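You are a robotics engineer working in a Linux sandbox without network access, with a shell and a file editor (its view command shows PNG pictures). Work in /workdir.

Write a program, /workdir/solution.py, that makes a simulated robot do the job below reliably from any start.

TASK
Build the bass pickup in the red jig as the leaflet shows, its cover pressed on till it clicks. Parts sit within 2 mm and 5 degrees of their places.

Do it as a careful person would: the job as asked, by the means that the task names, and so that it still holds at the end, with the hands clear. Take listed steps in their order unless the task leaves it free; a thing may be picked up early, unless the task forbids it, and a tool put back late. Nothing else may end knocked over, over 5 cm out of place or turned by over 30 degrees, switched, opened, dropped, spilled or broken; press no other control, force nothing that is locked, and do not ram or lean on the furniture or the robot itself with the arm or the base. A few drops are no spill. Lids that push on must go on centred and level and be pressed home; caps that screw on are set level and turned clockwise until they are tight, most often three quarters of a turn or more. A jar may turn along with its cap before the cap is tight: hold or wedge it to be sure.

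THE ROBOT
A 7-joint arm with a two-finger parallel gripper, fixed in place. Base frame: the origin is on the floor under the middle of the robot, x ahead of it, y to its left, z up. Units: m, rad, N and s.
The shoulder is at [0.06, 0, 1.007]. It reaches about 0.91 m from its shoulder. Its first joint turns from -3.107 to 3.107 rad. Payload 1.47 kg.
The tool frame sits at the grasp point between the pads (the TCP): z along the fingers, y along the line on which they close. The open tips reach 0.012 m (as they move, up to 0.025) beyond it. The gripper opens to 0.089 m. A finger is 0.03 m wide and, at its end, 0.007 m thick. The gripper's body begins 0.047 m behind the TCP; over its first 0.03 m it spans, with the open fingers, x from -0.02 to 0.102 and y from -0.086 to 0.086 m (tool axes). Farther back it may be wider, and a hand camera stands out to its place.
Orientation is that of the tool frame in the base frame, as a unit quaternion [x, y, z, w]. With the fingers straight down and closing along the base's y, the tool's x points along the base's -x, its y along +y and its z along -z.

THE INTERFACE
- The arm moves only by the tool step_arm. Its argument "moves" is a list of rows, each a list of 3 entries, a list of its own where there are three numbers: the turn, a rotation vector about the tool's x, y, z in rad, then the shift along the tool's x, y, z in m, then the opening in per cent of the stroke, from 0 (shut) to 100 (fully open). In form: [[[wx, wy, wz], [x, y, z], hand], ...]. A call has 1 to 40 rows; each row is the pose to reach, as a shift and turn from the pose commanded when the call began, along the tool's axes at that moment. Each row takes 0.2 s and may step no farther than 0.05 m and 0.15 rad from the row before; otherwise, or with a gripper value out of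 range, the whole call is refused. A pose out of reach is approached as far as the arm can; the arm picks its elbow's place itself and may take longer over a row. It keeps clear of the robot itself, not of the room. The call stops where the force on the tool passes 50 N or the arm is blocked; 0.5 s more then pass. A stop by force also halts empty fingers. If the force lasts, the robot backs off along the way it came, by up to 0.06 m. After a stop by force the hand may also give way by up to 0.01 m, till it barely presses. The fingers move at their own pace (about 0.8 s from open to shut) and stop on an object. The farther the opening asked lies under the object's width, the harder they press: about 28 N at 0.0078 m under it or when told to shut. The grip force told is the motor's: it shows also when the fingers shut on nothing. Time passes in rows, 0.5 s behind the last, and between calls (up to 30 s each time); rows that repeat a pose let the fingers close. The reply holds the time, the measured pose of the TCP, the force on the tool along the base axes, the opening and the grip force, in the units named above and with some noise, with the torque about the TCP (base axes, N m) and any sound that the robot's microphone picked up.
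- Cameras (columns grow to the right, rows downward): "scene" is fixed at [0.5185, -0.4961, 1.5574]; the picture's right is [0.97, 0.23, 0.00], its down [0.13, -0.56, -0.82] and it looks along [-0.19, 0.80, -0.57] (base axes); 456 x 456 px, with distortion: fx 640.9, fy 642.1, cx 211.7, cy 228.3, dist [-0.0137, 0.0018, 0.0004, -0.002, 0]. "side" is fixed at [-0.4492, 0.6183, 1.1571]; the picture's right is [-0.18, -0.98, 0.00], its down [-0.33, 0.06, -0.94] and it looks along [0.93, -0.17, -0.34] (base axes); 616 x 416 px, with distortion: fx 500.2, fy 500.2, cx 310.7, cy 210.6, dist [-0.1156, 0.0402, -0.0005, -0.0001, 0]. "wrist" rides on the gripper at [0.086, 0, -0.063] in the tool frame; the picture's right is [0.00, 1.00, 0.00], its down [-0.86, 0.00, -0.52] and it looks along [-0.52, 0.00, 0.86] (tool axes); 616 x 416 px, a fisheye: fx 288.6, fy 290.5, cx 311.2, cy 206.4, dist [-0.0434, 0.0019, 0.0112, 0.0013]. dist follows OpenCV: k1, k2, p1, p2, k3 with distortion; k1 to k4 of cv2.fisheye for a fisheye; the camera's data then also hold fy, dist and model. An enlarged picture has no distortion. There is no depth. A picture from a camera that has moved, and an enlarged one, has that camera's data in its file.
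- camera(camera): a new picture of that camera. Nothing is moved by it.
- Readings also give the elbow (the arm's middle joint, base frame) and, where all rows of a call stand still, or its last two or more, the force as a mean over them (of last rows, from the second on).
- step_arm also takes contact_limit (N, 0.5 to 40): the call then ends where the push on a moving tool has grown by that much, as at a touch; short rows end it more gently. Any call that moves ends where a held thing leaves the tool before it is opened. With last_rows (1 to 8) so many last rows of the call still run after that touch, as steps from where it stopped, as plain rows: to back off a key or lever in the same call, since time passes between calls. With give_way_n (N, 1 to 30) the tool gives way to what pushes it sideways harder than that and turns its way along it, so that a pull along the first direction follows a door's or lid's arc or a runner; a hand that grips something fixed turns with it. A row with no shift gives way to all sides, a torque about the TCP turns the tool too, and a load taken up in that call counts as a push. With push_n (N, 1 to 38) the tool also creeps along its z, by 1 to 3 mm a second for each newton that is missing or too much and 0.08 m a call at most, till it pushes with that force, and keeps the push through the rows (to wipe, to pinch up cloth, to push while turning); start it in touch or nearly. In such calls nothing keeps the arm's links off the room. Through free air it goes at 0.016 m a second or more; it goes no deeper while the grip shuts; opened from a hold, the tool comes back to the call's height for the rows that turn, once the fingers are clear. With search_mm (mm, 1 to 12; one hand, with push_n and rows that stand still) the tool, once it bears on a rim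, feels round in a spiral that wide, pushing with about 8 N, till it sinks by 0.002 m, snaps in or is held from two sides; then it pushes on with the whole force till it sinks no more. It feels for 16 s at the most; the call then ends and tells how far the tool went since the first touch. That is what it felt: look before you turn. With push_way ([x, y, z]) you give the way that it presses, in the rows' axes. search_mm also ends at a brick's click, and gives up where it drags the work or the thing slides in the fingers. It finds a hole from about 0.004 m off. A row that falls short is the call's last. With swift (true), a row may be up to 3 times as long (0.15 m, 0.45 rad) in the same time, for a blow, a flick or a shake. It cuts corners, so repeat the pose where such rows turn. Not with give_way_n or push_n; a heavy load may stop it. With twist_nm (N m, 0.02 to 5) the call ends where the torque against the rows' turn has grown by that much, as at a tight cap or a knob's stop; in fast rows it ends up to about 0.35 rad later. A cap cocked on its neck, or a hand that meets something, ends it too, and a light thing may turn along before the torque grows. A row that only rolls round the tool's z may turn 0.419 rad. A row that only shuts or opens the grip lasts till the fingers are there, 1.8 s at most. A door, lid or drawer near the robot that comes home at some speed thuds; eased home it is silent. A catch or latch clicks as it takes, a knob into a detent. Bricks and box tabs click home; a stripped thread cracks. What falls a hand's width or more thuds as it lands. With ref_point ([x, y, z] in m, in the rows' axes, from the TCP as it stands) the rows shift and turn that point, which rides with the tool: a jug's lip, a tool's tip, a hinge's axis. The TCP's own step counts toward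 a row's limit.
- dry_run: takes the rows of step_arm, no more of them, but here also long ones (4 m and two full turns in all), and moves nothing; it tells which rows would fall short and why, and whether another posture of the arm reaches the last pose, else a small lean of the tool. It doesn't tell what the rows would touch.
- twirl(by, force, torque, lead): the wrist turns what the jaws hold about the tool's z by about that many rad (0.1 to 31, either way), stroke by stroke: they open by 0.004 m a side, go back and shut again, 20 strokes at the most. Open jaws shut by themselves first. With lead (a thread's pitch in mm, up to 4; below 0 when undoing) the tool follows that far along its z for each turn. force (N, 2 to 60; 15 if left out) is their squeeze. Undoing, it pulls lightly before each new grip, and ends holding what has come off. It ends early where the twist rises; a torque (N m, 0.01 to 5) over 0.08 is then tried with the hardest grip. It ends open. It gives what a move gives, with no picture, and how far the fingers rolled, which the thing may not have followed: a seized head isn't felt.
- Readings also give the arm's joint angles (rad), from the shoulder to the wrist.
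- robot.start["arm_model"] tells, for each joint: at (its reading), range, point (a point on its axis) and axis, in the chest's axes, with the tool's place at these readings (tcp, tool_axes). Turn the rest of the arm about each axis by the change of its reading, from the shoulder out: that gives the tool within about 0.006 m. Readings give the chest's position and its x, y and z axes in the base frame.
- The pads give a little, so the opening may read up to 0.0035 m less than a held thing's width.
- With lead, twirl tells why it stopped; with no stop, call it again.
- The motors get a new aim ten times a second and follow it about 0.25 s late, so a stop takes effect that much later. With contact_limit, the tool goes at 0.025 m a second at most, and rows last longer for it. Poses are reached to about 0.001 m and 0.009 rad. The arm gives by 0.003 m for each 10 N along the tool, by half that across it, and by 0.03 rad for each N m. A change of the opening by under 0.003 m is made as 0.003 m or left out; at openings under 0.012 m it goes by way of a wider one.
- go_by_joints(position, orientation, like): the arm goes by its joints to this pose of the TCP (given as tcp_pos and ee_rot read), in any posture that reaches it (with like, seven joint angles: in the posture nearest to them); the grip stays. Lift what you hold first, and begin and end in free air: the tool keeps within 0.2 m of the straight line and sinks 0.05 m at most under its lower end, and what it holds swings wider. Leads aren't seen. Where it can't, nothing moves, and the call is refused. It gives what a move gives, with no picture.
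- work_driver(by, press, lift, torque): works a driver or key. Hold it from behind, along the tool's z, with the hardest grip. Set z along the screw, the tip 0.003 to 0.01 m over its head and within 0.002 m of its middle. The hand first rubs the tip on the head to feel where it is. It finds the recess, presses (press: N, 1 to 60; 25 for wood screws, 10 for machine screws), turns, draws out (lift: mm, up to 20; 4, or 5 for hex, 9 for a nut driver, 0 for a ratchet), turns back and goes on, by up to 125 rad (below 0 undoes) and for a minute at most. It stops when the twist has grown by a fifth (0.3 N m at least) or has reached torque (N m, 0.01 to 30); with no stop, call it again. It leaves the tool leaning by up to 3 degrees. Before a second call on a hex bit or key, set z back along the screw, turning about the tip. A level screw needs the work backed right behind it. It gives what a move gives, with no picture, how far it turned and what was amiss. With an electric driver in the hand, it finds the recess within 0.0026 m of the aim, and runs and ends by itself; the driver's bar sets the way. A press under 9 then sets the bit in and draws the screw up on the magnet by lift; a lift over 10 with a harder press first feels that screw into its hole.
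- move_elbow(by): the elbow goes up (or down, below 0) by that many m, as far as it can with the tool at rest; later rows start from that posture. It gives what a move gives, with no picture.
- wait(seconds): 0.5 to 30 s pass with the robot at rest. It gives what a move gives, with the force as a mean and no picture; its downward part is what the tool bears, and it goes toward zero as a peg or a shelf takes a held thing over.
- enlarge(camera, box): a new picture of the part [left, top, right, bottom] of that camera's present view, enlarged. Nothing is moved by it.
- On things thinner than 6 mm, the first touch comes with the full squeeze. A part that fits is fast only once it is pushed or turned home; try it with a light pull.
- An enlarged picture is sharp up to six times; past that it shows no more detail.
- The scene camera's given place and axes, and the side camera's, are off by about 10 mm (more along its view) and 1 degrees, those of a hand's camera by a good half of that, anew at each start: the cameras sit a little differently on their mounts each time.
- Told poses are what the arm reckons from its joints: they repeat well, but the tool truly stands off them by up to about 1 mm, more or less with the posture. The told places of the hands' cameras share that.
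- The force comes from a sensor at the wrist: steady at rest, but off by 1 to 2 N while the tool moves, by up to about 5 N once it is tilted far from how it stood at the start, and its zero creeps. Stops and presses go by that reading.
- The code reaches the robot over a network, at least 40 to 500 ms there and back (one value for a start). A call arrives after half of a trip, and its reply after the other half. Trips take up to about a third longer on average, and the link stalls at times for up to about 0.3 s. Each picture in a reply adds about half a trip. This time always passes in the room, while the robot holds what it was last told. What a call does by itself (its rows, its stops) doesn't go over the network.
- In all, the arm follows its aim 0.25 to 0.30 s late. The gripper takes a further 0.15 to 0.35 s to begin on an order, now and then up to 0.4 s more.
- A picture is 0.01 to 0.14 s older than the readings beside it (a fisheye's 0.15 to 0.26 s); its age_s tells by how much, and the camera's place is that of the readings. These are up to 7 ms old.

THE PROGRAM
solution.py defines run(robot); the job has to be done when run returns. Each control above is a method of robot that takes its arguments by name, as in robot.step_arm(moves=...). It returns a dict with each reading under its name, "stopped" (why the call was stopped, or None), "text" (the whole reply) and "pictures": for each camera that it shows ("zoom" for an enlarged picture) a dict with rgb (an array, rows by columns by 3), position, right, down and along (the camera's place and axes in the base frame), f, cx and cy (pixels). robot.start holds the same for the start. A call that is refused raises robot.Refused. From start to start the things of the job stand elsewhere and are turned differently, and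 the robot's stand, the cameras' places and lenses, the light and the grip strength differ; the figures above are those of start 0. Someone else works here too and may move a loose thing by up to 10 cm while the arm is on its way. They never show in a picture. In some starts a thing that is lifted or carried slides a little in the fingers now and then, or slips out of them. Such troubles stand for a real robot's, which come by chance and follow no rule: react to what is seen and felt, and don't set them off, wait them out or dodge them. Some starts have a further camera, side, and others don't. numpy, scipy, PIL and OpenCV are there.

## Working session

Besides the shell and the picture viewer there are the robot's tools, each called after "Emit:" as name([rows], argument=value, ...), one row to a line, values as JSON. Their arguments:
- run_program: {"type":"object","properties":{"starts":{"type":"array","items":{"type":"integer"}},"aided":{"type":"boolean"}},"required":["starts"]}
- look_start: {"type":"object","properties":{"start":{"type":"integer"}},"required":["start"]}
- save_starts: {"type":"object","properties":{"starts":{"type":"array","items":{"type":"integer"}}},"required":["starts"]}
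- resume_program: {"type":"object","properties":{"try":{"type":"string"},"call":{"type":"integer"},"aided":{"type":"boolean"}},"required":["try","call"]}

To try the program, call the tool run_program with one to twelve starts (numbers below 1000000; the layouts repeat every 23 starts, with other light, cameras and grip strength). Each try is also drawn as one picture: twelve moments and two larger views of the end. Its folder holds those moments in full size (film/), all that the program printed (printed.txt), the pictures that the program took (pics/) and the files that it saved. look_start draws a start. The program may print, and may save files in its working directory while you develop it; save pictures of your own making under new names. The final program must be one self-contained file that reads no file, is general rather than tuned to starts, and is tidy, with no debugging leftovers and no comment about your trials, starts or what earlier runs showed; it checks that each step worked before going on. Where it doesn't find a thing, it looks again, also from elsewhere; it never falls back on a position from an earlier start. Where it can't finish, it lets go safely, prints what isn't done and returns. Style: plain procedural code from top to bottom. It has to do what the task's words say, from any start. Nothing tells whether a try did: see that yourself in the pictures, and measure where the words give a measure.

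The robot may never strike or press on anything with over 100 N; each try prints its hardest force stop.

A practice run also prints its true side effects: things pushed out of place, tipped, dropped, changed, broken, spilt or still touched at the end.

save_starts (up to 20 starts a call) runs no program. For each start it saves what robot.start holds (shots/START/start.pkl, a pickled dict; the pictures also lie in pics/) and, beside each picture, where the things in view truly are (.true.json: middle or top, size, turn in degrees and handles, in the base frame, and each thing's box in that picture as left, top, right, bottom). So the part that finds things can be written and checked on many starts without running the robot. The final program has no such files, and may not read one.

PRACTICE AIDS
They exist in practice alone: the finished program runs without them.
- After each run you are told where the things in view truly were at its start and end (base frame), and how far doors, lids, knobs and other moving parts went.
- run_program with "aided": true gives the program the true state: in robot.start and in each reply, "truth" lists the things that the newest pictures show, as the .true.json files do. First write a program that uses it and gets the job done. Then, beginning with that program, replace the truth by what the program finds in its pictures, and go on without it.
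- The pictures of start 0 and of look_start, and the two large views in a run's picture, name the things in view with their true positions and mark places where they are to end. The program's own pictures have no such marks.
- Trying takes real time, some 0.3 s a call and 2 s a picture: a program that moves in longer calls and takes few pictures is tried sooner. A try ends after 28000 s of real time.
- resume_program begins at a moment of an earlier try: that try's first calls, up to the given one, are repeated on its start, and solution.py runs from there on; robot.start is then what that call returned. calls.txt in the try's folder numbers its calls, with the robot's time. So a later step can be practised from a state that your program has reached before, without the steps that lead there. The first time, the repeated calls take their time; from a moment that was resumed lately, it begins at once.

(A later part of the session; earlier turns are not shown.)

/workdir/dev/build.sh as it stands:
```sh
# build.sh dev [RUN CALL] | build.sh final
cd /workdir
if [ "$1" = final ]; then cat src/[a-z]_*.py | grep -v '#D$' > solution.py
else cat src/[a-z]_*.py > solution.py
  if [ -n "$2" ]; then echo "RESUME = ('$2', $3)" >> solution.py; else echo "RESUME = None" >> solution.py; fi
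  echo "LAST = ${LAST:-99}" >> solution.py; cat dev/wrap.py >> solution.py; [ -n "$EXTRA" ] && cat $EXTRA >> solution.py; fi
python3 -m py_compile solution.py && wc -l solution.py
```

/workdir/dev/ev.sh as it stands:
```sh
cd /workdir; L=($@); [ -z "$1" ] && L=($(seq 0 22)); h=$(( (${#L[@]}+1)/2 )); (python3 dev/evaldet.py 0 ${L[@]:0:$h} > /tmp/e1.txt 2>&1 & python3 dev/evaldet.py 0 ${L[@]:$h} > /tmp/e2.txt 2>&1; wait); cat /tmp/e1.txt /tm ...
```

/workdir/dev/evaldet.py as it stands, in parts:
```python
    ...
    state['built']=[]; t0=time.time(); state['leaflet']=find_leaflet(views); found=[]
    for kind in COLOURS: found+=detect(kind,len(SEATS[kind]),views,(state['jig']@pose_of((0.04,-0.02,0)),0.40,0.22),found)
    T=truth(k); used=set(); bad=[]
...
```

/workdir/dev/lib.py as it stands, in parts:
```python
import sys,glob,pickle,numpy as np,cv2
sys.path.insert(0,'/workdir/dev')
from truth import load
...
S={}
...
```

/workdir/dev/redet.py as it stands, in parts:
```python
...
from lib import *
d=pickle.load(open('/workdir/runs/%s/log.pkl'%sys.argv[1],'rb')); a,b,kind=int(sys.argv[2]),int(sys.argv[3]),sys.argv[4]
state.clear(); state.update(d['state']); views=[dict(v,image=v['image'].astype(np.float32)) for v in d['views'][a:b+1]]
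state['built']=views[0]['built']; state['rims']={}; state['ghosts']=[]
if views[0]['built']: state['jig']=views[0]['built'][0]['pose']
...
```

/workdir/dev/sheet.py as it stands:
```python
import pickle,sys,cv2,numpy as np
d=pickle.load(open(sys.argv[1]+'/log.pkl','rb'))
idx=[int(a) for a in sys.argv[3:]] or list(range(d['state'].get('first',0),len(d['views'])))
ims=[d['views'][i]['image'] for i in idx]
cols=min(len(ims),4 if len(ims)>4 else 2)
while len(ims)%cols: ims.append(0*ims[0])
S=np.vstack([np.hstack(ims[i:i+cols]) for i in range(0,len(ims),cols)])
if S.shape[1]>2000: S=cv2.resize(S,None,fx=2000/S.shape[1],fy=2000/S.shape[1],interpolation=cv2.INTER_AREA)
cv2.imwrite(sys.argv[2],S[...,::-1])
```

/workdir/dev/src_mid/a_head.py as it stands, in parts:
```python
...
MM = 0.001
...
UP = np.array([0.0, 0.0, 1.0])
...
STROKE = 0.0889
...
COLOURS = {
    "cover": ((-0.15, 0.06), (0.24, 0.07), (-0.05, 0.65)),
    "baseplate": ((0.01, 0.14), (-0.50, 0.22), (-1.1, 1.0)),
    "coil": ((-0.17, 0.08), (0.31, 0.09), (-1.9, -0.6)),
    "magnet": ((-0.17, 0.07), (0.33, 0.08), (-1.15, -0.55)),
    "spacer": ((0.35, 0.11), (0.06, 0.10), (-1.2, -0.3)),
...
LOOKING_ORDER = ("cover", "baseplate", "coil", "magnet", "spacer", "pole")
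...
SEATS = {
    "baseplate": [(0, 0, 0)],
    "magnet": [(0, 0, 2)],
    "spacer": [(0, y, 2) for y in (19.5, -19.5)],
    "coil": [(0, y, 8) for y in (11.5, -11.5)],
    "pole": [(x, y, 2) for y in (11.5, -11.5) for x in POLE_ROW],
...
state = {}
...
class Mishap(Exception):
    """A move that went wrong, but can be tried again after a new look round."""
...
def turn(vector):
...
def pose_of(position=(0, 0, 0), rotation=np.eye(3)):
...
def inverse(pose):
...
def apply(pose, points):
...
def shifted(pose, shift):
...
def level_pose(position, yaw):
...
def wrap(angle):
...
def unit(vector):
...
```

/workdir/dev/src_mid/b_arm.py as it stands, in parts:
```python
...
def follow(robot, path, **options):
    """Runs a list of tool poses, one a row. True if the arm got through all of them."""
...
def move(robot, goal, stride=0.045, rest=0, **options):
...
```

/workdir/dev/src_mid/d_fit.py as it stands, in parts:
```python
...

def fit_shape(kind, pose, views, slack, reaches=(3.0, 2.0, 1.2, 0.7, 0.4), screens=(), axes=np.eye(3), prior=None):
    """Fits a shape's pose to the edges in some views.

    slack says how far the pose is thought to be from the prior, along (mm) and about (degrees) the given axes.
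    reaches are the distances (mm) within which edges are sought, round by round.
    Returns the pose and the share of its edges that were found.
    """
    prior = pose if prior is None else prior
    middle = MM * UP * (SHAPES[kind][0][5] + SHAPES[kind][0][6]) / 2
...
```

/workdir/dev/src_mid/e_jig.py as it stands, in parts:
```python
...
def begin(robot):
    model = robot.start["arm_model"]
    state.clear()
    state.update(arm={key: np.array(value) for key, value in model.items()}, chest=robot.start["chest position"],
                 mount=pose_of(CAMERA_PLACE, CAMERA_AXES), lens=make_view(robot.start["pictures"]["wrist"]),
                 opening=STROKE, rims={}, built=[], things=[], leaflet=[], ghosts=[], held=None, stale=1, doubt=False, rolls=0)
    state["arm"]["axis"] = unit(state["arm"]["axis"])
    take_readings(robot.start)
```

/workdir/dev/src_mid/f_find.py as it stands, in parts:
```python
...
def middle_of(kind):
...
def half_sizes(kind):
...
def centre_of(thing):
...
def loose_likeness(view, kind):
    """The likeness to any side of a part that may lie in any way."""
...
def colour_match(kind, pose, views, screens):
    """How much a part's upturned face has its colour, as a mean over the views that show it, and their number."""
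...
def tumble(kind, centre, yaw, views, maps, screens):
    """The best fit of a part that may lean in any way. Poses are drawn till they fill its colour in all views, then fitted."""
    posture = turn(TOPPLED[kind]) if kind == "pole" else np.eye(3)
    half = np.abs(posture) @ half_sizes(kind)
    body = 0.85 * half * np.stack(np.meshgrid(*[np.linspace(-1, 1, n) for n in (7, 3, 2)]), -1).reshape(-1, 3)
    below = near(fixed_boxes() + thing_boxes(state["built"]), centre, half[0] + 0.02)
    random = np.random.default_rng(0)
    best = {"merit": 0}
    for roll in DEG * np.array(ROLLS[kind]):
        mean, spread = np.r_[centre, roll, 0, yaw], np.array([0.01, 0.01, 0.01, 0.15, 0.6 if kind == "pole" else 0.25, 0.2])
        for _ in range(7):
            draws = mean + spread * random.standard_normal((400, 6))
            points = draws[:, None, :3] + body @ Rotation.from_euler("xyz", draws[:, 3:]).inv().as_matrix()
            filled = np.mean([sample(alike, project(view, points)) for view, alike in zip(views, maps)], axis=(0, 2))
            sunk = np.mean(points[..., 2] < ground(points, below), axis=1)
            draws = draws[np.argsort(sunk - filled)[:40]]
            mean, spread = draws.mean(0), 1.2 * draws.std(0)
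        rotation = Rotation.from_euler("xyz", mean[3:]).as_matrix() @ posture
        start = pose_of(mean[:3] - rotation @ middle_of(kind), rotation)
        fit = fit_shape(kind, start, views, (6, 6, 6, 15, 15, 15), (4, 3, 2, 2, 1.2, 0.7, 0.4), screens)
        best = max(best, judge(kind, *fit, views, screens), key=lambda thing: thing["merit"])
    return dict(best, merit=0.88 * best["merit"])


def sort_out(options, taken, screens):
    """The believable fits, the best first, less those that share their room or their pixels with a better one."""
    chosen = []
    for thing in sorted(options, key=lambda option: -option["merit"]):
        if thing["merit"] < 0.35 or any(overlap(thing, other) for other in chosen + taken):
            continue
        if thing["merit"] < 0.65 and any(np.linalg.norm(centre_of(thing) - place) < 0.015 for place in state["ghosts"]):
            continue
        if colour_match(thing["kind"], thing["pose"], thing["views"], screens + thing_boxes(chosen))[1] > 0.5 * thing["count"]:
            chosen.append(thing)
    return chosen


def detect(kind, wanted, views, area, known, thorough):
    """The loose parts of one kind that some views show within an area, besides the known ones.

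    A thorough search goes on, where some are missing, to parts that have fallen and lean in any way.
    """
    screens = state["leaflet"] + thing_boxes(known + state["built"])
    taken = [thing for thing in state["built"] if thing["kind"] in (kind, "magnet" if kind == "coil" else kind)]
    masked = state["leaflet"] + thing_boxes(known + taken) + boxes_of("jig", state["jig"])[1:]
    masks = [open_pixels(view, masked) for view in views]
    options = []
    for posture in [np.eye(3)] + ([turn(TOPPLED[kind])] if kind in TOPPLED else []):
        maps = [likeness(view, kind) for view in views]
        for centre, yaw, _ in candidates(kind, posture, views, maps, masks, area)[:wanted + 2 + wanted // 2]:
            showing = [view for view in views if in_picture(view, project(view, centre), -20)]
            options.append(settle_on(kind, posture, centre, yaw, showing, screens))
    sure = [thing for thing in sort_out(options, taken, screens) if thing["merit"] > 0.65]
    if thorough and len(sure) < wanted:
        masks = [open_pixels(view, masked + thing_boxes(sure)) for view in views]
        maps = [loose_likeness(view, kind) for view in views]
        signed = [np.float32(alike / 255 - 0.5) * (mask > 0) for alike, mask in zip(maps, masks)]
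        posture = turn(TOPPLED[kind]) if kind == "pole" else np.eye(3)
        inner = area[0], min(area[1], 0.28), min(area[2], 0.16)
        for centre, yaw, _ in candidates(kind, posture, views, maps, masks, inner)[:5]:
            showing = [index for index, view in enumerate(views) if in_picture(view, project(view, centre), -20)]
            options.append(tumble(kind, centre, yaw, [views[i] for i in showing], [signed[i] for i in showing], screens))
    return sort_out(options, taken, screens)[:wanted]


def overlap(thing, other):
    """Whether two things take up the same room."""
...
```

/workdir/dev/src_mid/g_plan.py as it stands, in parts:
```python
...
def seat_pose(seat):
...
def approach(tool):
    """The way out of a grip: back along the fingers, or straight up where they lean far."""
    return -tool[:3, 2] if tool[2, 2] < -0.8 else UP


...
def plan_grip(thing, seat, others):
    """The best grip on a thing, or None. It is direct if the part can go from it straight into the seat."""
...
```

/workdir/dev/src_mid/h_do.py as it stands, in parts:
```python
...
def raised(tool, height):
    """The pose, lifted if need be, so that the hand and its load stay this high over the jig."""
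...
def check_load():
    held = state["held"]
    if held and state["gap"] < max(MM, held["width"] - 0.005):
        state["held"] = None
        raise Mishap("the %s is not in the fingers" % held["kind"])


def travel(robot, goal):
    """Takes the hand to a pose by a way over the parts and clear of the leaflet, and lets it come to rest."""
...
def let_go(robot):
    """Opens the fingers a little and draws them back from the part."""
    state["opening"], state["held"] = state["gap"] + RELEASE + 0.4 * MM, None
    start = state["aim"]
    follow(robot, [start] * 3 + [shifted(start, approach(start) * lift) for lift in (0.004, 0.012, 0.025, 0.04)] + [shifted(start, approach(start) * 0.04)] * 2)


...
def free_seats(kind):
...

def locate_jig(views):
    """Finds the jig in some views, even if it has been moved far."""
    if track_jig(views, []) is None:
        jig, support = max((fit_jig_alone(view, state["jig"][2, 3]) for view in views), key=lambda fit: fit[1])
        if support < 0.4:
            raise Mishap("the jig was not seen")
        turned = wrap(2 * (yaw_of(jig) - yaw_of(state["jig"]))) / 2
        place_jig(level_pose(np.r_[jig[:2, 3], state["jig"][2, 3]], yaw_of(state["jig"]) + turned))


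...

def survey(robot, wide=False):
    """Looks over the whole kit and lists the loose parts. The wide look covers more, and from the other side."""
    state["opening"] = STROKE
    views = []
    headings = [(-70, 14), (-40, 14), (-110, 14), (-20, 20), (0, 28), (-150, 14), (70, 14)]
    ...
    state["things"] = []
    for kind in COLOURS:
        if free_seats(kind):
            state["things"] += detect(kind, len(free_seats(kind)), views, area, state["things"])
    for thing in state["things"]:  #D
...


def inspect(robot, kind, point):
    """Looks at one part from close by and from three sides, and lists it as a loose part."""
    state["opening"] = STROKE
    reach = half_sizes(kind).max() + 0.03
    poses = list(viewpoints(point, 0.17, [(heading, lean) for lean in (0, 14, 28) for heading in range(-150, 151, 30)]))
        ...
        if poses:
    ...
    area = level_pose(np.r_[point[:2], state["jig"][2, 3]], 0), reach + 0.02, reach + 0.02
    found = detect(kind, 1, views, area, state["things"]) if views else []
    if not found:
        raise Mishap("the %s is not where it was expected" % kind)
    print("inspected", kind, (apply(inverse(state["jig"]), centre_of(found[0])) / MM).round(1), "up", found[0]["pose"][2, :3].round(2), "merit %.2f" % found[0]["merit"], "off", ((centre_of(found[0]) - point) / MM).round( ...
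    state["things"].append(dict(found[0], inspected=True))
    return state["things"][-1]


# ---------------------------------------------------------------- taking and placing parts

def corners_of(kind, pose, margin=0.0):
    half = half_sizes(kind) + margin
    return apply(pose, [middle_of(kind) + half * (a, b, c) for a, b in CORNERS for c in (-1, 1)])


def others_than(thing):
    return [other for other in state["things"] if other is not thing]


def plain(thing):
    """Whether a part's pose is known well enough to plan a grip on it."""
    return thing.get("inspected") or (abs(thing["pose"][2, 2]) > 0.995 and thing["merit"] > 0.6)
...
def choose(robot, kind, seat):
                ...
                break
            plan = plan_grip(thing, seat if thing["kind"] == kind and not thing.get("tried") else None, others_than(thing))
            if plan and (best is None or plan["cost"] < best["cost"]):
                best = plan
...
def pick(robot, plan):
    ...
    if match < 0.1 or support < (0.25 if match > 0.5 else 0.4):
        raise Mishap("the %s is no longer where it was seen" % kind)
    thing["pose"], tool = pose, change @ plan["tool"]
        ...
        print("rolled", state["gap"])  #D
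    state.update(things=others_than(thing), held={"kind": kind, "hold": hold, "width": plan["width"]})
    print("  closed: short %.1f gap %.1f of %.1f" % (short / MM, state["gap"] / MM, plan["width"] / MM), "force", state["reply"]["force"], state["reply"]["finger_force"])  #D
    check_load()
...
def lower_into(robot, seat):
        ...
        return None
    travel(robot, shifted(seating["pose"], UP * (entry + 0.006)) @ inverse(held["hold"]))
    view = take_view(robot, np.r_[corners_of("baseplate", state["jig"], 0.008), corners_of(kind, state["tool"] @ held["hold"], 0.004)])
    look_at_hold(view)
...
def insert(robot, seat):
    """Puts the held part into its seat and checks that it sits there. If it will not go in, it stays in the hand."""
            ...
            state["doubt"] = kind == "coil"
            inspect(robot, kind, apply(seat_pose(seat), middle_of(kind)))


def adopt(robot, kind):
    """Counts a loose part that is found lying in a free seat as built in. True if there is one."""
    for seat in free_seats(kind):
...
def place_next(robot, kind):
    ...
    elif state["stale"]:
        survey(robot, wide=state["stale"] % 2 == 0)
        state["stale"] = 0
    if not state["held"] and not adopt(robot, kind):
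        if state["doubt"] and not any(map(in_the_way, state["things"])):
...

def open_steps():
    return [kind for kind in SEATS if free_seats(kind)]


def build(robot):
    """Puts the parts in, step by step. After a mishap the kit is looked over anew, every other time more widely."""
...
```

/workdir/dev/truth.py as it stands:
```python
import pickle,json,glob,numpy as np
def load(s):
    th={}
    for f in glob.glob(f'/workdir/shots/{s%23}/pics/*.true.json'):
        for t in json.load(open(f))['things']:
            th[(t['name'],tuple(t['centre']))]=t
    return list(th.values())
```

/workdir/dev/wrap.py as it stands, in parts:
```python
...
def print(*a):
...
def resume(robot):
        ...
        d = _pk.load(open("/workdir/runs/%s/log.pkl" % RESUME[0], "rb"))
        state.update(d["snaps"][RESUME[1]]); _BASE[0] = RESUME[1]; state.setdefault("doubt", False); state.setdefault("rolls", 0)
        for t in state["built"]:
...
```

```bash
cd /workdir; python3 - <<'EOF'
import re
def sub(path, old, new, count=1):
    s=open(path).read()
    assert s.count(old)==count, (path, old, s.count(old))
    open(path,'w').write(s.replace(old,new))

F='src/f_find.py'
sub(F,'''        rotation = Rotation.from_euler("xyz", mean[3:]).as_matrix() @ posture
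        start =''','''        rotation = Rotation.from_euler("xyz", mean[3:]).as_matrix() @ posture
        rotation = rotation @ turn((np.pi * (rotation[2, 2] < 0), 0, 0))
        start =''')
sub(F,'''def sort_out(options, taken, screens):
    """The believable fits, the best first, less those that share their room or their pixels with a better one."""
    chosen = []
    for thing in sorted(options, key=lambda option: -option["merit"]):
        if thing["merit"] < 0.35 or any(overlap(thing, other) for other in chosen + taken):
            continue
        if thing["merit"] < 0.65 and any(np.linalg.norm(centre_of(thing) - place) < 0.015 for place in state["ghosts"]):
            continue
''','''def credit(thing):
    """A fit's merit, lowered for each time that a closer look found nothing at its place."""
    return thing["merit"] * 0.7 ** sum(np.linalg.norm(centre_of(thing) - place) < 0.015 for place in state["empty places"])


def sort_out(options, taken, screens):
    """The believable fits, the best first, less those that share their room or their pixels with a better one."""
    chosen = []
    for thing in sorted((option for option in options if option["merit"] > 0.35), key=credit, reverse=True):
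        if any(overlap(thing, other) for other in chosen + taken):
            continue
''')
sub(F,'state["empty places"]','state["blanks"]')
sub(F,'''if thing["merit"] > 0.65]
    if thorough''','''if credit(thing) > 0.65]
    if thorough''')

sub('src/e_jig.py','''opening=STROKE, rims={}, built=[], things=[], leaflet=[], ghosts=[], held=None, stale=1, doubt=False, rolls=0)''',
 '''opening=STROKE, rims={}, built=[], things=[], leaflet=[], blanks=[], held=None, fallen=None,
                 stale=1, doubt=False, rolls=0)''')

sub('src/g_plan.py','''    """The way out of a grip: back along the fingers, or straight up where they lean far."""
    return -tool[:3, 2] if tool[2, 2] < -0.8 else UP''','''    """The way out of a grip: back along the fingers, or upward along the pads' faces where the fingers lean far."""
    return -tool[:3, 2] if tool[2, 2] < -0.8 else unit(UP - tool[2, 1] * tool[:3, 1])''')

H='src/h_do.py'
sub(H,'''        state["held"] = None
        raise Mishap("the %s is not in the fingers" % held["kind"])''','''        state.update(held=None, fallen=apply(state["tool"] @ held["hold"], middle_of(held["kind"])))
        raise Mishap("the %s is not in the fingers" % held["kind"])''')
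sub(H,'''    follow(robot, [start] * 3 + [shifted(start, approach(start) * lift) for lift in (0.004, 0.012, 0.025, 0.04)] + [shifted(start, approach(start) * 0.04)] * 2)''',
'''    follow(robot, [shifted(start, approach(start) * lift * MM) for lift in (0, 0, 0, 4, 12, 25, 40, 40, 40)])''')
sub(H,'''def survey(robot, wide=False):''','''def survey(robot, wide):''')
sub(H,'''    for kind in COLOURS:
        if free_seats(kind):
            state["things"] += detect(kind, len(free_seats(kind)), views, area, state["things"])''',
'''    for kind in LOOKING_ORDER:
        if free_seats(kind):
            state["things"] += detect(kind, len(free_seats(kind)), views, area, state["things"], kind == open_steps()[0])''')
sub(H,'''def open_steps():
    return [kind for kind in SEATS if free_seats(kind)]


''','')
sub(H,'''def locate_jig(views):''','''def open_steps():
    return [kind for kind in SEATS if free_seats(kind)]


def locate_jig(views):''')
sub(H,'''def inspect(robot, kind, point):
    """Looks at one part from close by and from three sides, and lists it as a loose part."""
    state["opening"] = STROKE
    reach = half_sizes(kind).max() + 0.03''','''def inspect(robot, kind, point, margin=0.03):
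    """Looks at one part from close by and from three sides, and lists it as a loose part."""
    state["opening"] = STROKE
    reach = half_sizes(kind).max() + margin''')
sub(H,'''    found = detect(kind, 1, views, area, state["things"]) if views else []
    if not found:
''','''    found = detect(kind, 1, views, area, state["things"], True) if views else []
    if not found:
        state["blanks"].append(point)
''')
sub(H,'''    return state["things"][-1]

''','''    return state["things"][-1]


def take_stock(robot, kind):
    """Lists the loose parts anew. One that has left the fingers and does not show well is sought where that happened."""
    survey(robot, wide=state["stale"] % 2 == 0)
    fallen = state["fallen"]
    state.update(stale=0, fallen=None)
    if fallen is not None:
        state["doubt"] |= kind in ("spacer", "coil") and np.linalg.norm((fallen - state["jig"][:3, 3])[:2]) < 0.1
        sure = [thing for thing in state["things"] if thing["kind"] != kind or thing["merit"] > 0.55]
        if sum(thing["kind"] == kind for thing in sure) < len(free_seats(kind)):
            state["things"] = sure
            inspect(robot, kind, np.r_[fallen[:2], state["jig"][2, 3]], 0.06)

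''')
sub(H,'''            plan = plan_grip(thing, seat if thing["kind"] == kind and not thing.get("tried") else None, others_than(thing))
''','''            straight_in = thing["kind"] == kind and not thing.get("tried") and not state["doubt"]
            plan = plan_grip(thing, seat if straight_in else None, others_than(thing))
''')
sub(H,'''        raise Mishap("the %s is no longer where it was seen" % kind)''','''        state["blanks"].append(centre_of(thing))
        raise Mishap("the %s is no longer where it was seen" % kind)''')
sub(H,'''    state.update(things=others_than(thing), held={"kind": kind, "hold": hold, "width": plan["width"]})
''','''    plan["direct"] &= abs(state["gap"] - plan["width"]) < 0.003
    state.update(things=others_than(thing), held={"kind": kind, "hold": hold, "width": state["gap"]})
''')
sub(H,'''    travel(robot, shifted(seating["pose"], UP * (entry + 0.006)) @ inverse(held["hold"]))
''','''    over = shifted(seating["pose"], UP * (entry + 0.006)) @ inverse(held["hold"])
    travel(robot, raised(over, 0.036))
    if not move(robot, over, 0.005, rest=2, contact_limit=5):
        check_load()
        raise Mishap("the %s met something over its seat" % kind)
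''')
sub(H,'''            inspect(robot, kind, apply(seat_pose(seat), middle_of(kind)))
''','''            inspect(robot, kind, apply(seat_pose(seat), middle_of(kind)))
    elif result is False:
        state["doubt"] = kind == "coil"
        raise Mishap("the %s does not go into its seat" % kind)
''')
sub(H,'''        survey(robot, wide=state["stale"] % 2 == 0)
        state["stale"] = 0
    if not''','''        take_stock(robot, kind)
    if not''')
sub('dev/wrap.py','state.setdefault("rolls", 0)','state.setdefault("rolls", 0); state.setdefault("blanks", []); state.setdefault("fallen", None)')
sub('dev/evaldet.py','''    for kind in COLOURS: found+=detect(kind,len(SEATS[kind]),views,(state['jig']@pose_of((0.04,-0.02,0)),0.40,0.22),found)''',
'''    state['blanks']=[]
    for kind in LOOKING_ORDER: found+=detect(kind,len(SEATS[kind]),views,(state['jig']@pose_of((0.04,-0.02,0)),0.40,0.22),found,kind=='baseplate')''')
sub('dev/redet.py',"state['ghosts']=[]","state['blanks']=[]")
EOF
grep -n "ghost" -r src; bash dev/build.sh final; time bash dev/ev.sh
```

```text
1656 solution.py
7   magnet    e [ 0.2 -0.   0.4] tilt 18/0 merit 0.79 n 2.0 at [-92. 124. -17.]
18   coil      e [ 0.5 -0.7  0.3] tilt 14/24 merit 0.69 n 2.0 at [268. 108. -10.]
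real	3m41.433s
user	6m50.536s
sys	0m2.885s
```

```bash
cd /workdir; python3 - <<'EOF'
def sub(path, old, new, count=1):
    s=open(path).read()
    assert s.count(old)==count, (path, old, s.count(old))
    open(path,'w').write(s.replace(old,new))
H='src/h_do.py'
sub(H,'''    plan["direct"] &= abs(state["gap"] - plan["width"]) < 0.003
    state.update(things=others_than(thing), held={"kind": kind, "hold": hold, "width": state["gap"]})
''','''    if abs(state["gap"] - plan["width"]) > 0.003:
        plan.update(width=state["gap"], direct=False)
    state.update(things=others_than(thing), held={"kind": kind, "hold": hold, "width": plan["width"]})
''')
EOF
grep -n "INJECT\|call 16[0-9]" runs/020_start137/dev.txt | head; LAST=6 bash dev/build.sh dev 020_start137 163
```

```text
21:[ 107.5|51|v19] INJECT drop baseplate row 9 of 15
105:[ 378.4|161|v49] INJECT drop coil row 3 of 11
1749 solution.py
```

Emit:
resume_program(try="020_start137", call=163)

```text
start 137: the program ran to its end; ended at 470 s after 40 calls; force stops 0; side effects: none; picture: runs/021_start137/film.png
truly, at the start (base frame, m): brass baseplate middle [0.238, 0.438, 0.756], turned -48.0 degrees; bar magnet middle [0.362, 0.447, 0.758], turned -45.0 degrees; wooden spacer middle [0.278, 0.348, 0.75], turned 38.0 degrees; wound coil middle [0.688, 0.027, 0.746], turned 70.0 degrees; wooden spacer middle [0.579, 0.364, 0.751], turned 166.0 degrees; wound coil middle [0.665, 0.247, 0.754], turned -45.0 degrees; steel pole piece middle [0.519, 0.431, 0.759], turned -91.0 degrees; steel pole piece middle [0.614, 0.218, 0.759], turned 87.0 degrees; steel pole piece middle [0.744, 0.134, 0.751], turned 48.0 degrees; steel pole piece middle [0.602, 0.185, 0.759], turned -179.0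 degrees; steel pole piece middle [0.56, 0.228, 0.759], turned -157.0 degrees; steel pole piece middle [0.524, 0.221, 0.759], turned -140.0 degrees; steel pole piece middle [0.65, 0.158, 0.759], turned -45.0 degrees; steel pole piece middle [0.538, 0.018, 0.751], turned 151.0 degrees; white pickup cover middle [0.371, 0.539, 0.759], turned 140.0 degrees; red pickup jig middle [0.484, 0.315, 0.755], turned -45.0 degrees
truly, at the end (base frame, m): brass baseplate middle [0.484, 0.314, 0.768], turned -45.0 degrees; bar magnet middle [0.484, 0.314, 0.765], turned -45.0 degrees; wooden spacer middle [0.47, 0.3, 0.765], turned -45.0 degrees; wound coil middle [0.492, 0.323, 0.775], turned 135.0 degrees; wooden spacer middle [0.498, 0.328, 0.765], turned 135.0 degrees; wound coil middle [0.476, 0.306, 0.775], turned -45.0 degrees; steel pole piece middle [0.519, 0.431, 0.759], turned -91.0 degrees; steel pole piece middle [0.614, 0.218, 0.759], turned 87.0 degrees; steel pole piece middle [0.744, 0.134, 0.751], turned 48.0 degrees; steel pole piece middle [0.602, 0.185, 0.759], turned -179.0 degrees; steel pole piece middle [0.56, 0.228, 0.759], turned -157.0 degrees; steel pole piece middle [0.524, 0.221, 0.759], turned -140.0 degrees; steel pole piece middle [0.65, 0.158, 0.759], turned -45.0 degrees; steel pole piece middle [0.538, 0.018, 0.751], turned 151.0 degrees; white pickup cover middle [0.371, 0.539, 0.759], turned 140.0 degrees; red pickup jig middle [0.484, 0.315, 0.755], turned -45.0 degrees
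[ 467.8|201|v14] Stopped, as LAST. Not done: pole, cover, pressing the cover on.
```

```bash
cd /workdir; cat runs/021_start137/dev.txt | cut -c1-190; LAST=6 bash dev/build.sh dev 020_start131 136
```

```text
[ 383.8|163|v0] === snapshot call 163 built 5
[ 404.1|179|v8]   jig support 0.74 [-0.1 -0.5 -0.3] 0.0
[ 404.1|179|v8]    cover [-238.9   78.2   -1.3] up 1.00 merit 0.91
[ 404.1|179|v8]    coil [72.8 26.7 13.9] up 0.74 merit 0.58
[ 404.1|179|v8]    pole [160.3  23.1  -1.3] up 1.00 merit 0.84
[ 404.1|179|v8]    pole [311.7  55.8  -9.2] up 1.00 merit 0.82
[ 404.1|179|v8]    pole [ 94.4 -38.   -1.3] up 1.00 merit 0.82
[ 404.1|179|v8]    pole [175.3  -8.   -1.3] up 1.00 merit 0.81
[ 404.1|179|v8]    pole [115.4  -8.   -1.2] up 1.00 merit 0.80
[ 404.1|179|v8]    pole [228.3   6.   -1.4] up 1.00 merit 0.79
[ 404.1|179|v8]    pole [ 248.2 -171.3   -9.3] up 1.00 merit 0.77
[ 404.1|179|v8]    pole [-57.6 107.2  -1.4] up 1.00 merit 0.77
[ 426.8|185|v11] inspected coil [71.8 28.4  7.8] up [0.25 0.07 0.97] merit 0.48 off [ 0.4  2.  -6. ]
[ 436.8|187|v12] pick coil [22.   4.   0.   0.   4.6  5.5] cost 2.0 floor 7.8 support 0.33 match 0.98 moved [-0.4  0.2  0. ] [ 0.2  0.2 -0. ]
[ 442.5|189|v12]   closed: short -0.1 gap 24.1 of 22.0 force [0.7, 0.7, 0.1] 27.8
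[ 446.3|192|v13]   hold support 0.75 shift [ 0.8 -0.3 -2.4] [-11.2  -3.8   0.5]
[ 446.3|192|v13]   jig support 0.81 [ 0.5 -0.1  0.1] -0.1
[ 446.3|192|v13]   base baseplate support 0.81 [ 0.1 -0.3 -0. ] -0.2
[ 448.7|193|v13]   over [ 0.3 -0.1 15.2] lift 5.5
[ 451.1|194|v13]   down [-0.1  0.1  9.7] [-0.4, 0.5, 0.2] True
[ 456.5|195|v13]   search [0.5 0.7 5.4] [0.3, 1.0, 0.5] t 5.4 stopped in row 3: it sank and bears agai
[ 459.5|197|v14]   jig support 0.92 [-0.   0.   0.2] 0.1
[ 459.5|197|v14]   base baseplate support 0.85 [ 0.2 -0.4  0. ] -0.2
[ 459.5|197|v14]   seated support 0.91 match 0.99 side 1.1 z 0.5..1.8
[ 466.7|200|v14]   touch 0.9
[ 467.8|201|v14] === snapshot call 201 built 6
[ 467.8|201|v14] Stopped, as LAST. Not done: pole, cover, pressing the cover on.
[ 470.4|203|v14] real 211 cpu 24 views 14
1749 solution.py
```

Emit:
resume_program(try="020_start131", call=136)

```text
start 131: the program ran to its end; ended at 439 s after 71 calls; force stops 0; side effects: none; picture: runs/022_start131/film.png
truly, at the start (base frame, m): brass baseplate middle [-0.016, 0.683, 0.763], turned 108.0 degrees; bar magnet middle [0.079, 0.73, 0.758], turned -45.0 degrees; wooden spacer middle [0.057, 0.708, 0.758], turned -45.0 degrees; wound coil middle [0.341, 0.489, 0.754], turned -45.0 degrees; wooden spacer middle [0.101, 0.752, 0.758], turned -45.0 degrees; wound coil middle [0.439, 0.459, 0.752], turned 31.0 degrees; steel pole piece middle [0.317, 0.553, 0.759], turned -40.0 degrees; steel pole piece middle [0.276, 0.535, 0.759], turned 49.0 degrees; steel pole piece middle [0.312, 0.446, 0.759], turned -129.0 degrees; steel pole piece middle [0.428, 0.532, 0.759], turned -160.0 degrees; steel pole piece middle [0.371, 0.542, 0.759], turned -158.0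 degrees; steel pole piece middle [0.344, 0.614, 0.759], turned 67.0 degrees; steel pole piece middle [0.41, 0.502, 0.759], turned -59.0 degrees; steel pole piece middle [0.371, 0.411, 0.759], turned -17.0 degrees; white pickup cover middle [0.136, 0.786, 0.759], turned -45.0 degrees; red pickup jig middle [0.202, 0.598, 0.755], turned -45.0 degrees
truly, at the end (base frame, m): brass baseplate middle [0.202, 0.598, 0.768], turned 135.0 degrees; bar magnet middle [0.202, 0.598, 0.765], turned -45.0 degrees; wooden spacer middle [0.215, 0.612, 0.765], turned -45.0 degrees; wound coil middle [0.21, 0.606, 0.775], turned -45.0 degrees; wooden spacer middle [0.187, 0.584, 0.765], turned -45.0 degrees; wound coil middle [0.193, 0.59, 0.775], turned 134.0 degrees; steel pole piece middle [0.317, 0.553, 0.759], turned -40.0 degrees; steel pole piece middle [0.276, 0.535, 0.759], turned 49.0 degrees; steel pole piece middle [0.312, 0.446, 0.759], turned -129.0 degrees; steel pole piece middle [0.428, 0.532, 0.759], turned -160.0 degrees; steel pole piece middle [0.371, 0.542, 0.759], turned -158.0 degrees; steel pole piece middle [0.344, 0.614, 0.759], turned 67.0 degrees; steel pole piece middle [0.41, 0.502, 0.759], turned -59.0 degrees; steel pole piece middle [0.371, 0.411, 0.759], turned -17.0 degrees; white pickup cover middle [0.136, 0.786, 0.759], turned -45.0 degrees; red pickup jig middle [0.202, 0.598, 0.755], turned -45.0 degrees
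[ 435.8|205|v25] Stopped, as LAST. Not done: pole, cover, pressing the cover on.
```

```bash
cd /workdir; cat runs/022_start131/dev.txt | grep -v "  pole \[" | cut -c1-190; python3 dev/sheet.py runs/021_start137 /tmp/s.png 8 9 10 11 12 13
```

```text
[ 289.1|136|v0] === snapshot call 136 built 4
[ 309.4|152|v8]   jig support 0.81 [ 0.2  0.2 -0.4] -0.0
[ 309.4|152|v8]    cover [-180.4   87.    -2. ] up 1.00 merit 0.98
[ 309.4|152|v8]    coil [266.7  70.1  -7.9] up 0.98 merit 0.91
[ 309.4|152|v8]    coil [ 4.   0.7 23.7] up 0.46 merit 0.59
[ 333.3|158|v11] inspected coil [ 3.9  0.7 19.4] up [-0.01  0.93 -0.37] merit 0.61 off [-0.1  0.1 -4.2]
[ 343.1|161|v12] pick coil [12.5  0.   6.   0.   7.   5.5] cost 25.8 floor 8.4 support 0.68 match 0.74 moved [-1.3  1.3  0. ] [-0.   0.   0.3]
[ 348.5|163|v12]   closed: short 0.1 gap 13.7 of 12.5 force [-0.1, 0.1, 0.4] 27.9
[ 354.3|165|v13]   hold support 0.92 shift [-4.6 -0.5  4.6] [-0.4  1.2 -0.4]
[ 361.9|167|v13] set down coil [ -79.7 -169.8   -9.4] up [-0.05  0.63  0.77] dz -3.4 [0.0, 0.1, 0.3]
[ 373.8|174|v16] inspected coil [ -85.8 -185.4  -13.1] up [-0.   -0.01  1.  ] merit 0.92 off [-15.3  -6.7  -3.7]
[ 373.8|174|v16] --- again 174 built 4
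[ 381.8|178|v17] pick coil [22.   0.   0.   0.   7.   5.5] cost 0.1 floor 6.0 support 0.94 match 0.98 moved [0.  0.1 0. ] [ 0.1  0.1 -0. ]
[ 387.1|180|v17]   closed: short 0.0 gap 22.0 of 22.0 force [0.2, 0.1, 0.5] 27.5
[ 391.6|183|v18]   hold support 0.88 shift [-0.1  0.2 -0.1] [ 0.2  0.  -0.1]
[ 391.6|183|v18]   jig support 0.85 [-0.1  0.1  0.2] -0.0
[ 391.6|183|v18]   base baseplate support 0.83 [-0.3  0.4 -0. ] -0.2
[ 393.2|184|v18]   over [ 0.4  0.2 15.8] lift 0.0
[ 396.4|185|v18]   down [ 0.  -0.   0.8] [0.1, 0.1, 0.6] True
[ 399.1|187|v19]   jig support 0.88 [-0.1  0.1  0.1] 0.0
[ 399.1|187|v19]   base baseplate support 0.84 [-0.3  0.2  0. ] -0.5
[ 399.1|187|v19]   seated support 0.94 match 0.91 side 0.3 z 0.7..0.9
[ 399.1|187|v19] === snapshot call 187 built 5
[ 408.5|193|v22] inspected coil [266.4  69.7  -8.2] up [-0.07  0.23  0.97] merit 0.88 off [-0.5  0.2 -0.3]
[ 417.4|196|v23] pick coil [22.   0.   0.   0.   4.6  5.5] cost 1.6 floor 7.1 support 0.91 match 0.91 moved [-0.  -0.2  0. ] [ 0.1 -0.   0.1]
[ 422.7|198|v23]   closed: short -0.1 gap 22.0 of 22.0 force [0.0, -0.1, 0.3] 28.4
[ 428.8|201|v24]   hold support 0.91 shift [ 0.3  0.2 -0.3] [ 0.4  0.3 -0. ]
[ 428.8|201|v24]   jig support 0.87 [-0.1 -0.3  0.3] -0.1
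[ 428.8|201|v24]   base baseplate support 0.87 [-0.3  0.1  0. ] -0.4
[ 430.3|202|v24]   over [ 0.3  0.2 15.8] lift 5.0
[ 432.8|203|v24]   down [0.2 0.6 5.6] [-0.1, 0.6, 0.5] False
[ 435.8|205|v25]   jig support 0.90 [0.1 0.1 0.3] 0.1
[ 435.8|205|v25]   base baseplate support 0.84 [-0.3  0.1  0. ] -0.3
[ 435.8|205|v25]   seated support 0.93 match 0.94 side 0.3 z 0.6..0.8
[ 435.8|205|v25] === snapshot call 205 built 6
[ 435.8|205|v25] Stopped, as LAST. Not done: pole, cover, pressing the cover on.
[ 438.8|207|v25] real 329 cpu 29 views 25
```

View /tmp/s.png

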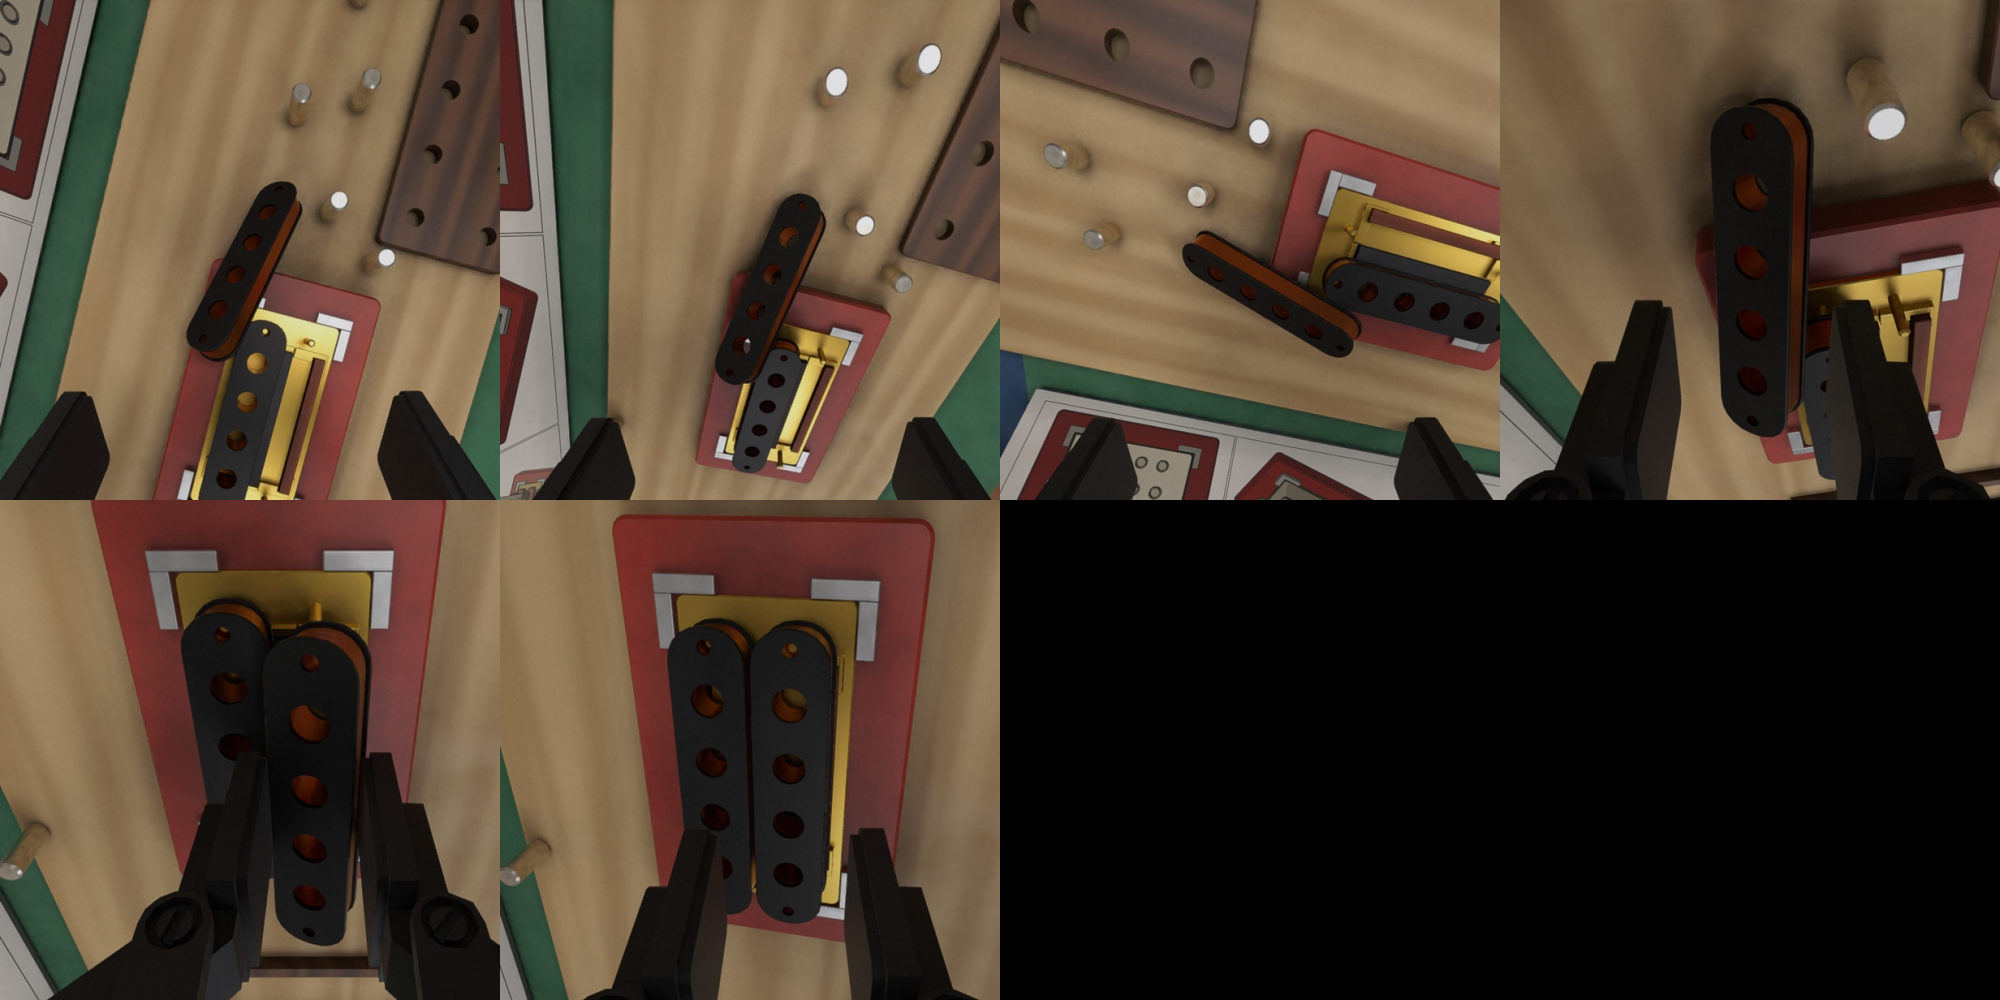

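```bash
cd /workdir; python3 dev/redet.py 021_start137 8 10 coil 72 27; cp /tmp/s.png /tmp/s1.png; python3 dev/redet.py 022_start131 8 10 coil 4 1; python3 -c "
import cv2,numpy as np
cv2.imwrite('/tmp/s.png',np.vstack([cv2.imread('/tmp/s1.png'),cv2.imread('/tmp/s.png')]))"
```

```text
settle_on [71. 30. 17.] merit 0.49 [72. 28.  8.] [0.26 0.05 0.97] [0.66 3.  ]
tumble [71. 28. 17.] merit 0.36 [73. 27. 16.] [ 0.38 -0.26  0.89] [0.49 3.  ]
tumble [53. 31. -6.] merit 0.36 [73. 27. 16.] [ 0.37 -0.25  0.89] [0.49 3.  ]
=> [72. 28.  8.] [0.26 0.05 0.97] 0.49
4 s
tumble [ 4.  3. 17.] merit 0.61 [ 4.  1. 19.] [-0.    0.93 -0.37] [0.69 3.  ]
=> [ 4.  1. 19.] [-0.    0.93 -0.37] 0.61
2 s
```

View /tmp/s.png

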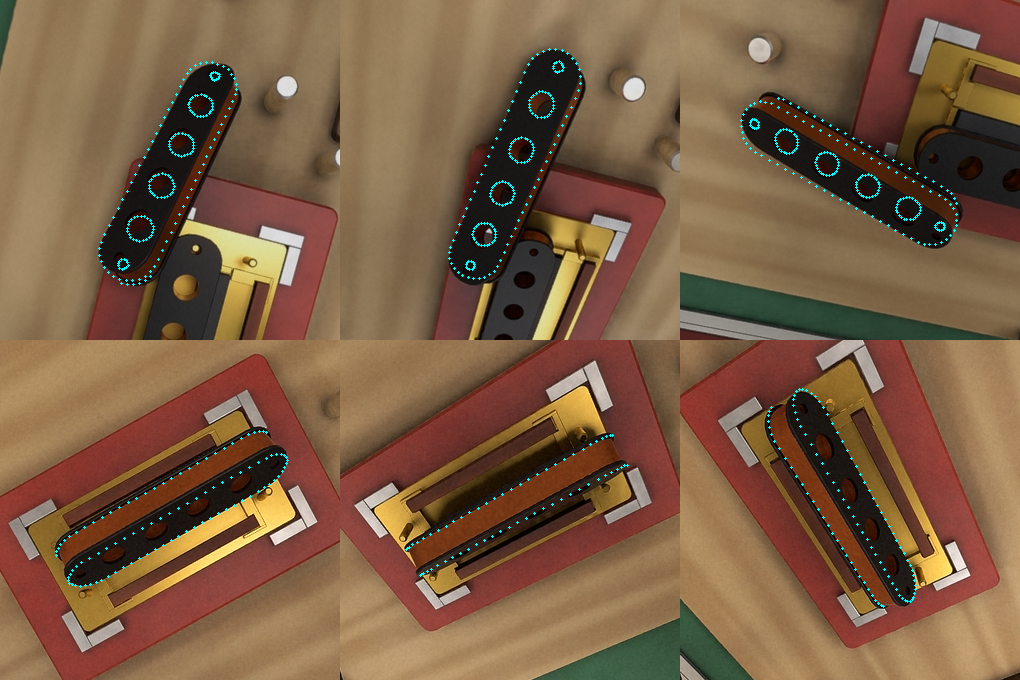

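```bash
cd /workdir; cat > dev/k8.py <<'EOF'
import sys,time; sys.path.insert(0,'/workdir/dev')
from lib import *
d=pickle.load(open('/workdir/runs/%s/log.pkl'%sys.argv[1],'rb')); a,b,kind=int(sys.argv[2]),int(sys.argv[3]),sys.argv[4]
state.clear(); state.update(d['state']); views=[dict(v,image=v['image'].astype(np.float32)) for v in d['views'][a:b+1]]
state['built']=views[0]['built']; state['rims']={}; state['blanks']=[]
if views[0]['built']: state['jig']=views[0]['built'][0]['pose']
known=views[0]['things']; r=half_sizes(kind).max()+0.05; wanted=1
area=level_pose(apply(state['jig'],(float(sys.argv[5])*MM,float(sys.argv[6])*MM,0)),0),r,r
J=lambda p:(apply(inverse(state['jig']),p)/MM).round(0)
f=S['fit_shape']
def g(kind,pose,views,slack,reaches=(3.0, 2.0, 1.2, 0.7, 0.4),screens=(),**k):
    p,s=f(kind,pose,views,slack,reaches,screens,**k)
    if len(reaches)!=5: print(J(apply(pose,middle_of(kind))),pose[2,:3].round(2),'->',J(apply(p,middle_of(kind))),p[2,:3].round(2),'%.2f'%s,np.round(colour_match(kind,p,views,screens),2))
    return p,s
S['fit_shape']=g
found=detect(kind,wanted,views,area,known,True)
for t in found: print('=>',J(centre_of(t)),t['pose'][2,:3].round(2),'%.2f'%t['merit'])
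ims=[]
for v in views: ims.append(np.vstack([np.uint8(v['image'])[...,::-1],np.repeat(loose_likeness(v,kind)[...,None],3,2)]))
cv2.imwrite('/tmp/s.png',cv2.resize(np.hstack(ims),None,fx=.6,fy=.6))
EOF
python3 dev/k8.py 021_start137 8 10 coil 72 27
```

```text
[71. 27. 12.] [ 0.33 -0.21  0.92] -> [72. 27. 13.] [ 0.34 -0.19  0.92] 0.31 [0.5 3. ]
[72. 28. 15.] [0.34 0.84 0.42] -> [73. 29. 21.] [0.39 0.85 0.36] 0.33 [0.12 3.  ]
[71. 27. 13.] [ 0.37 -0.26  0.89] -> [73. 27. 16.] [ 0.38 -0.26  0.89] 0.33 [0.49 3.  ]
[72. 30. 14.] [0.3  0.95 0.08] -> [74. 30. 16.] [0.33 0.85 0.41] 0.37 [0.06 3.  ]
[71. 30. 14.] [0.27 0.96 0.03] -> [74. 30. 16.] [0.33 0.85 0.41] 0.37 [0.06 3.  ]
[72. 30. 14.] [0.27 0.96 0.08] -> [74. 30. 16.] [0.33 0.85 0.41] 0.37 [0.06 3.  ]
[71. 27. 12.] [ 0.25 -0.21  0.94] -> [72. 27. 14.] [ 0.35 -0.18  0.92] 0.30 [0.49 3.  ]
[71. 29. 15.] [0.3 0.9 0.3] -> [72. 30. 18.] [0.37 0.86 0.37] 0.33 [0.06 3.  ]
[70. 27. 14.] [ 0.32 -0.45  0.84] -> [73. 27. 16.] [ 0.37 -0.25  0.89] 0.34 [0.49 3.  ]
[69. 30. 15.] [0.17 0.98 0.09] -> [74. 30. 16.] [0.34 0.85 0.4 ] 0.36 [0.06 3.  ]
[67. 30. 14.] [ 0.11 -0.99  0.02] -> [69. 28. 18.] [ 0.33 -0.94 -0.01] 0.39 [0.08 3.  ]
[70. 30. 13.] [0.18 0.98 0.04] -> [74. 31. 16.] [0.33 0.85 0.41] 0.36 [0.06 3.  ]
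=> [72. 28.  8.] [0.26 0.05 0.97] 0.49
```

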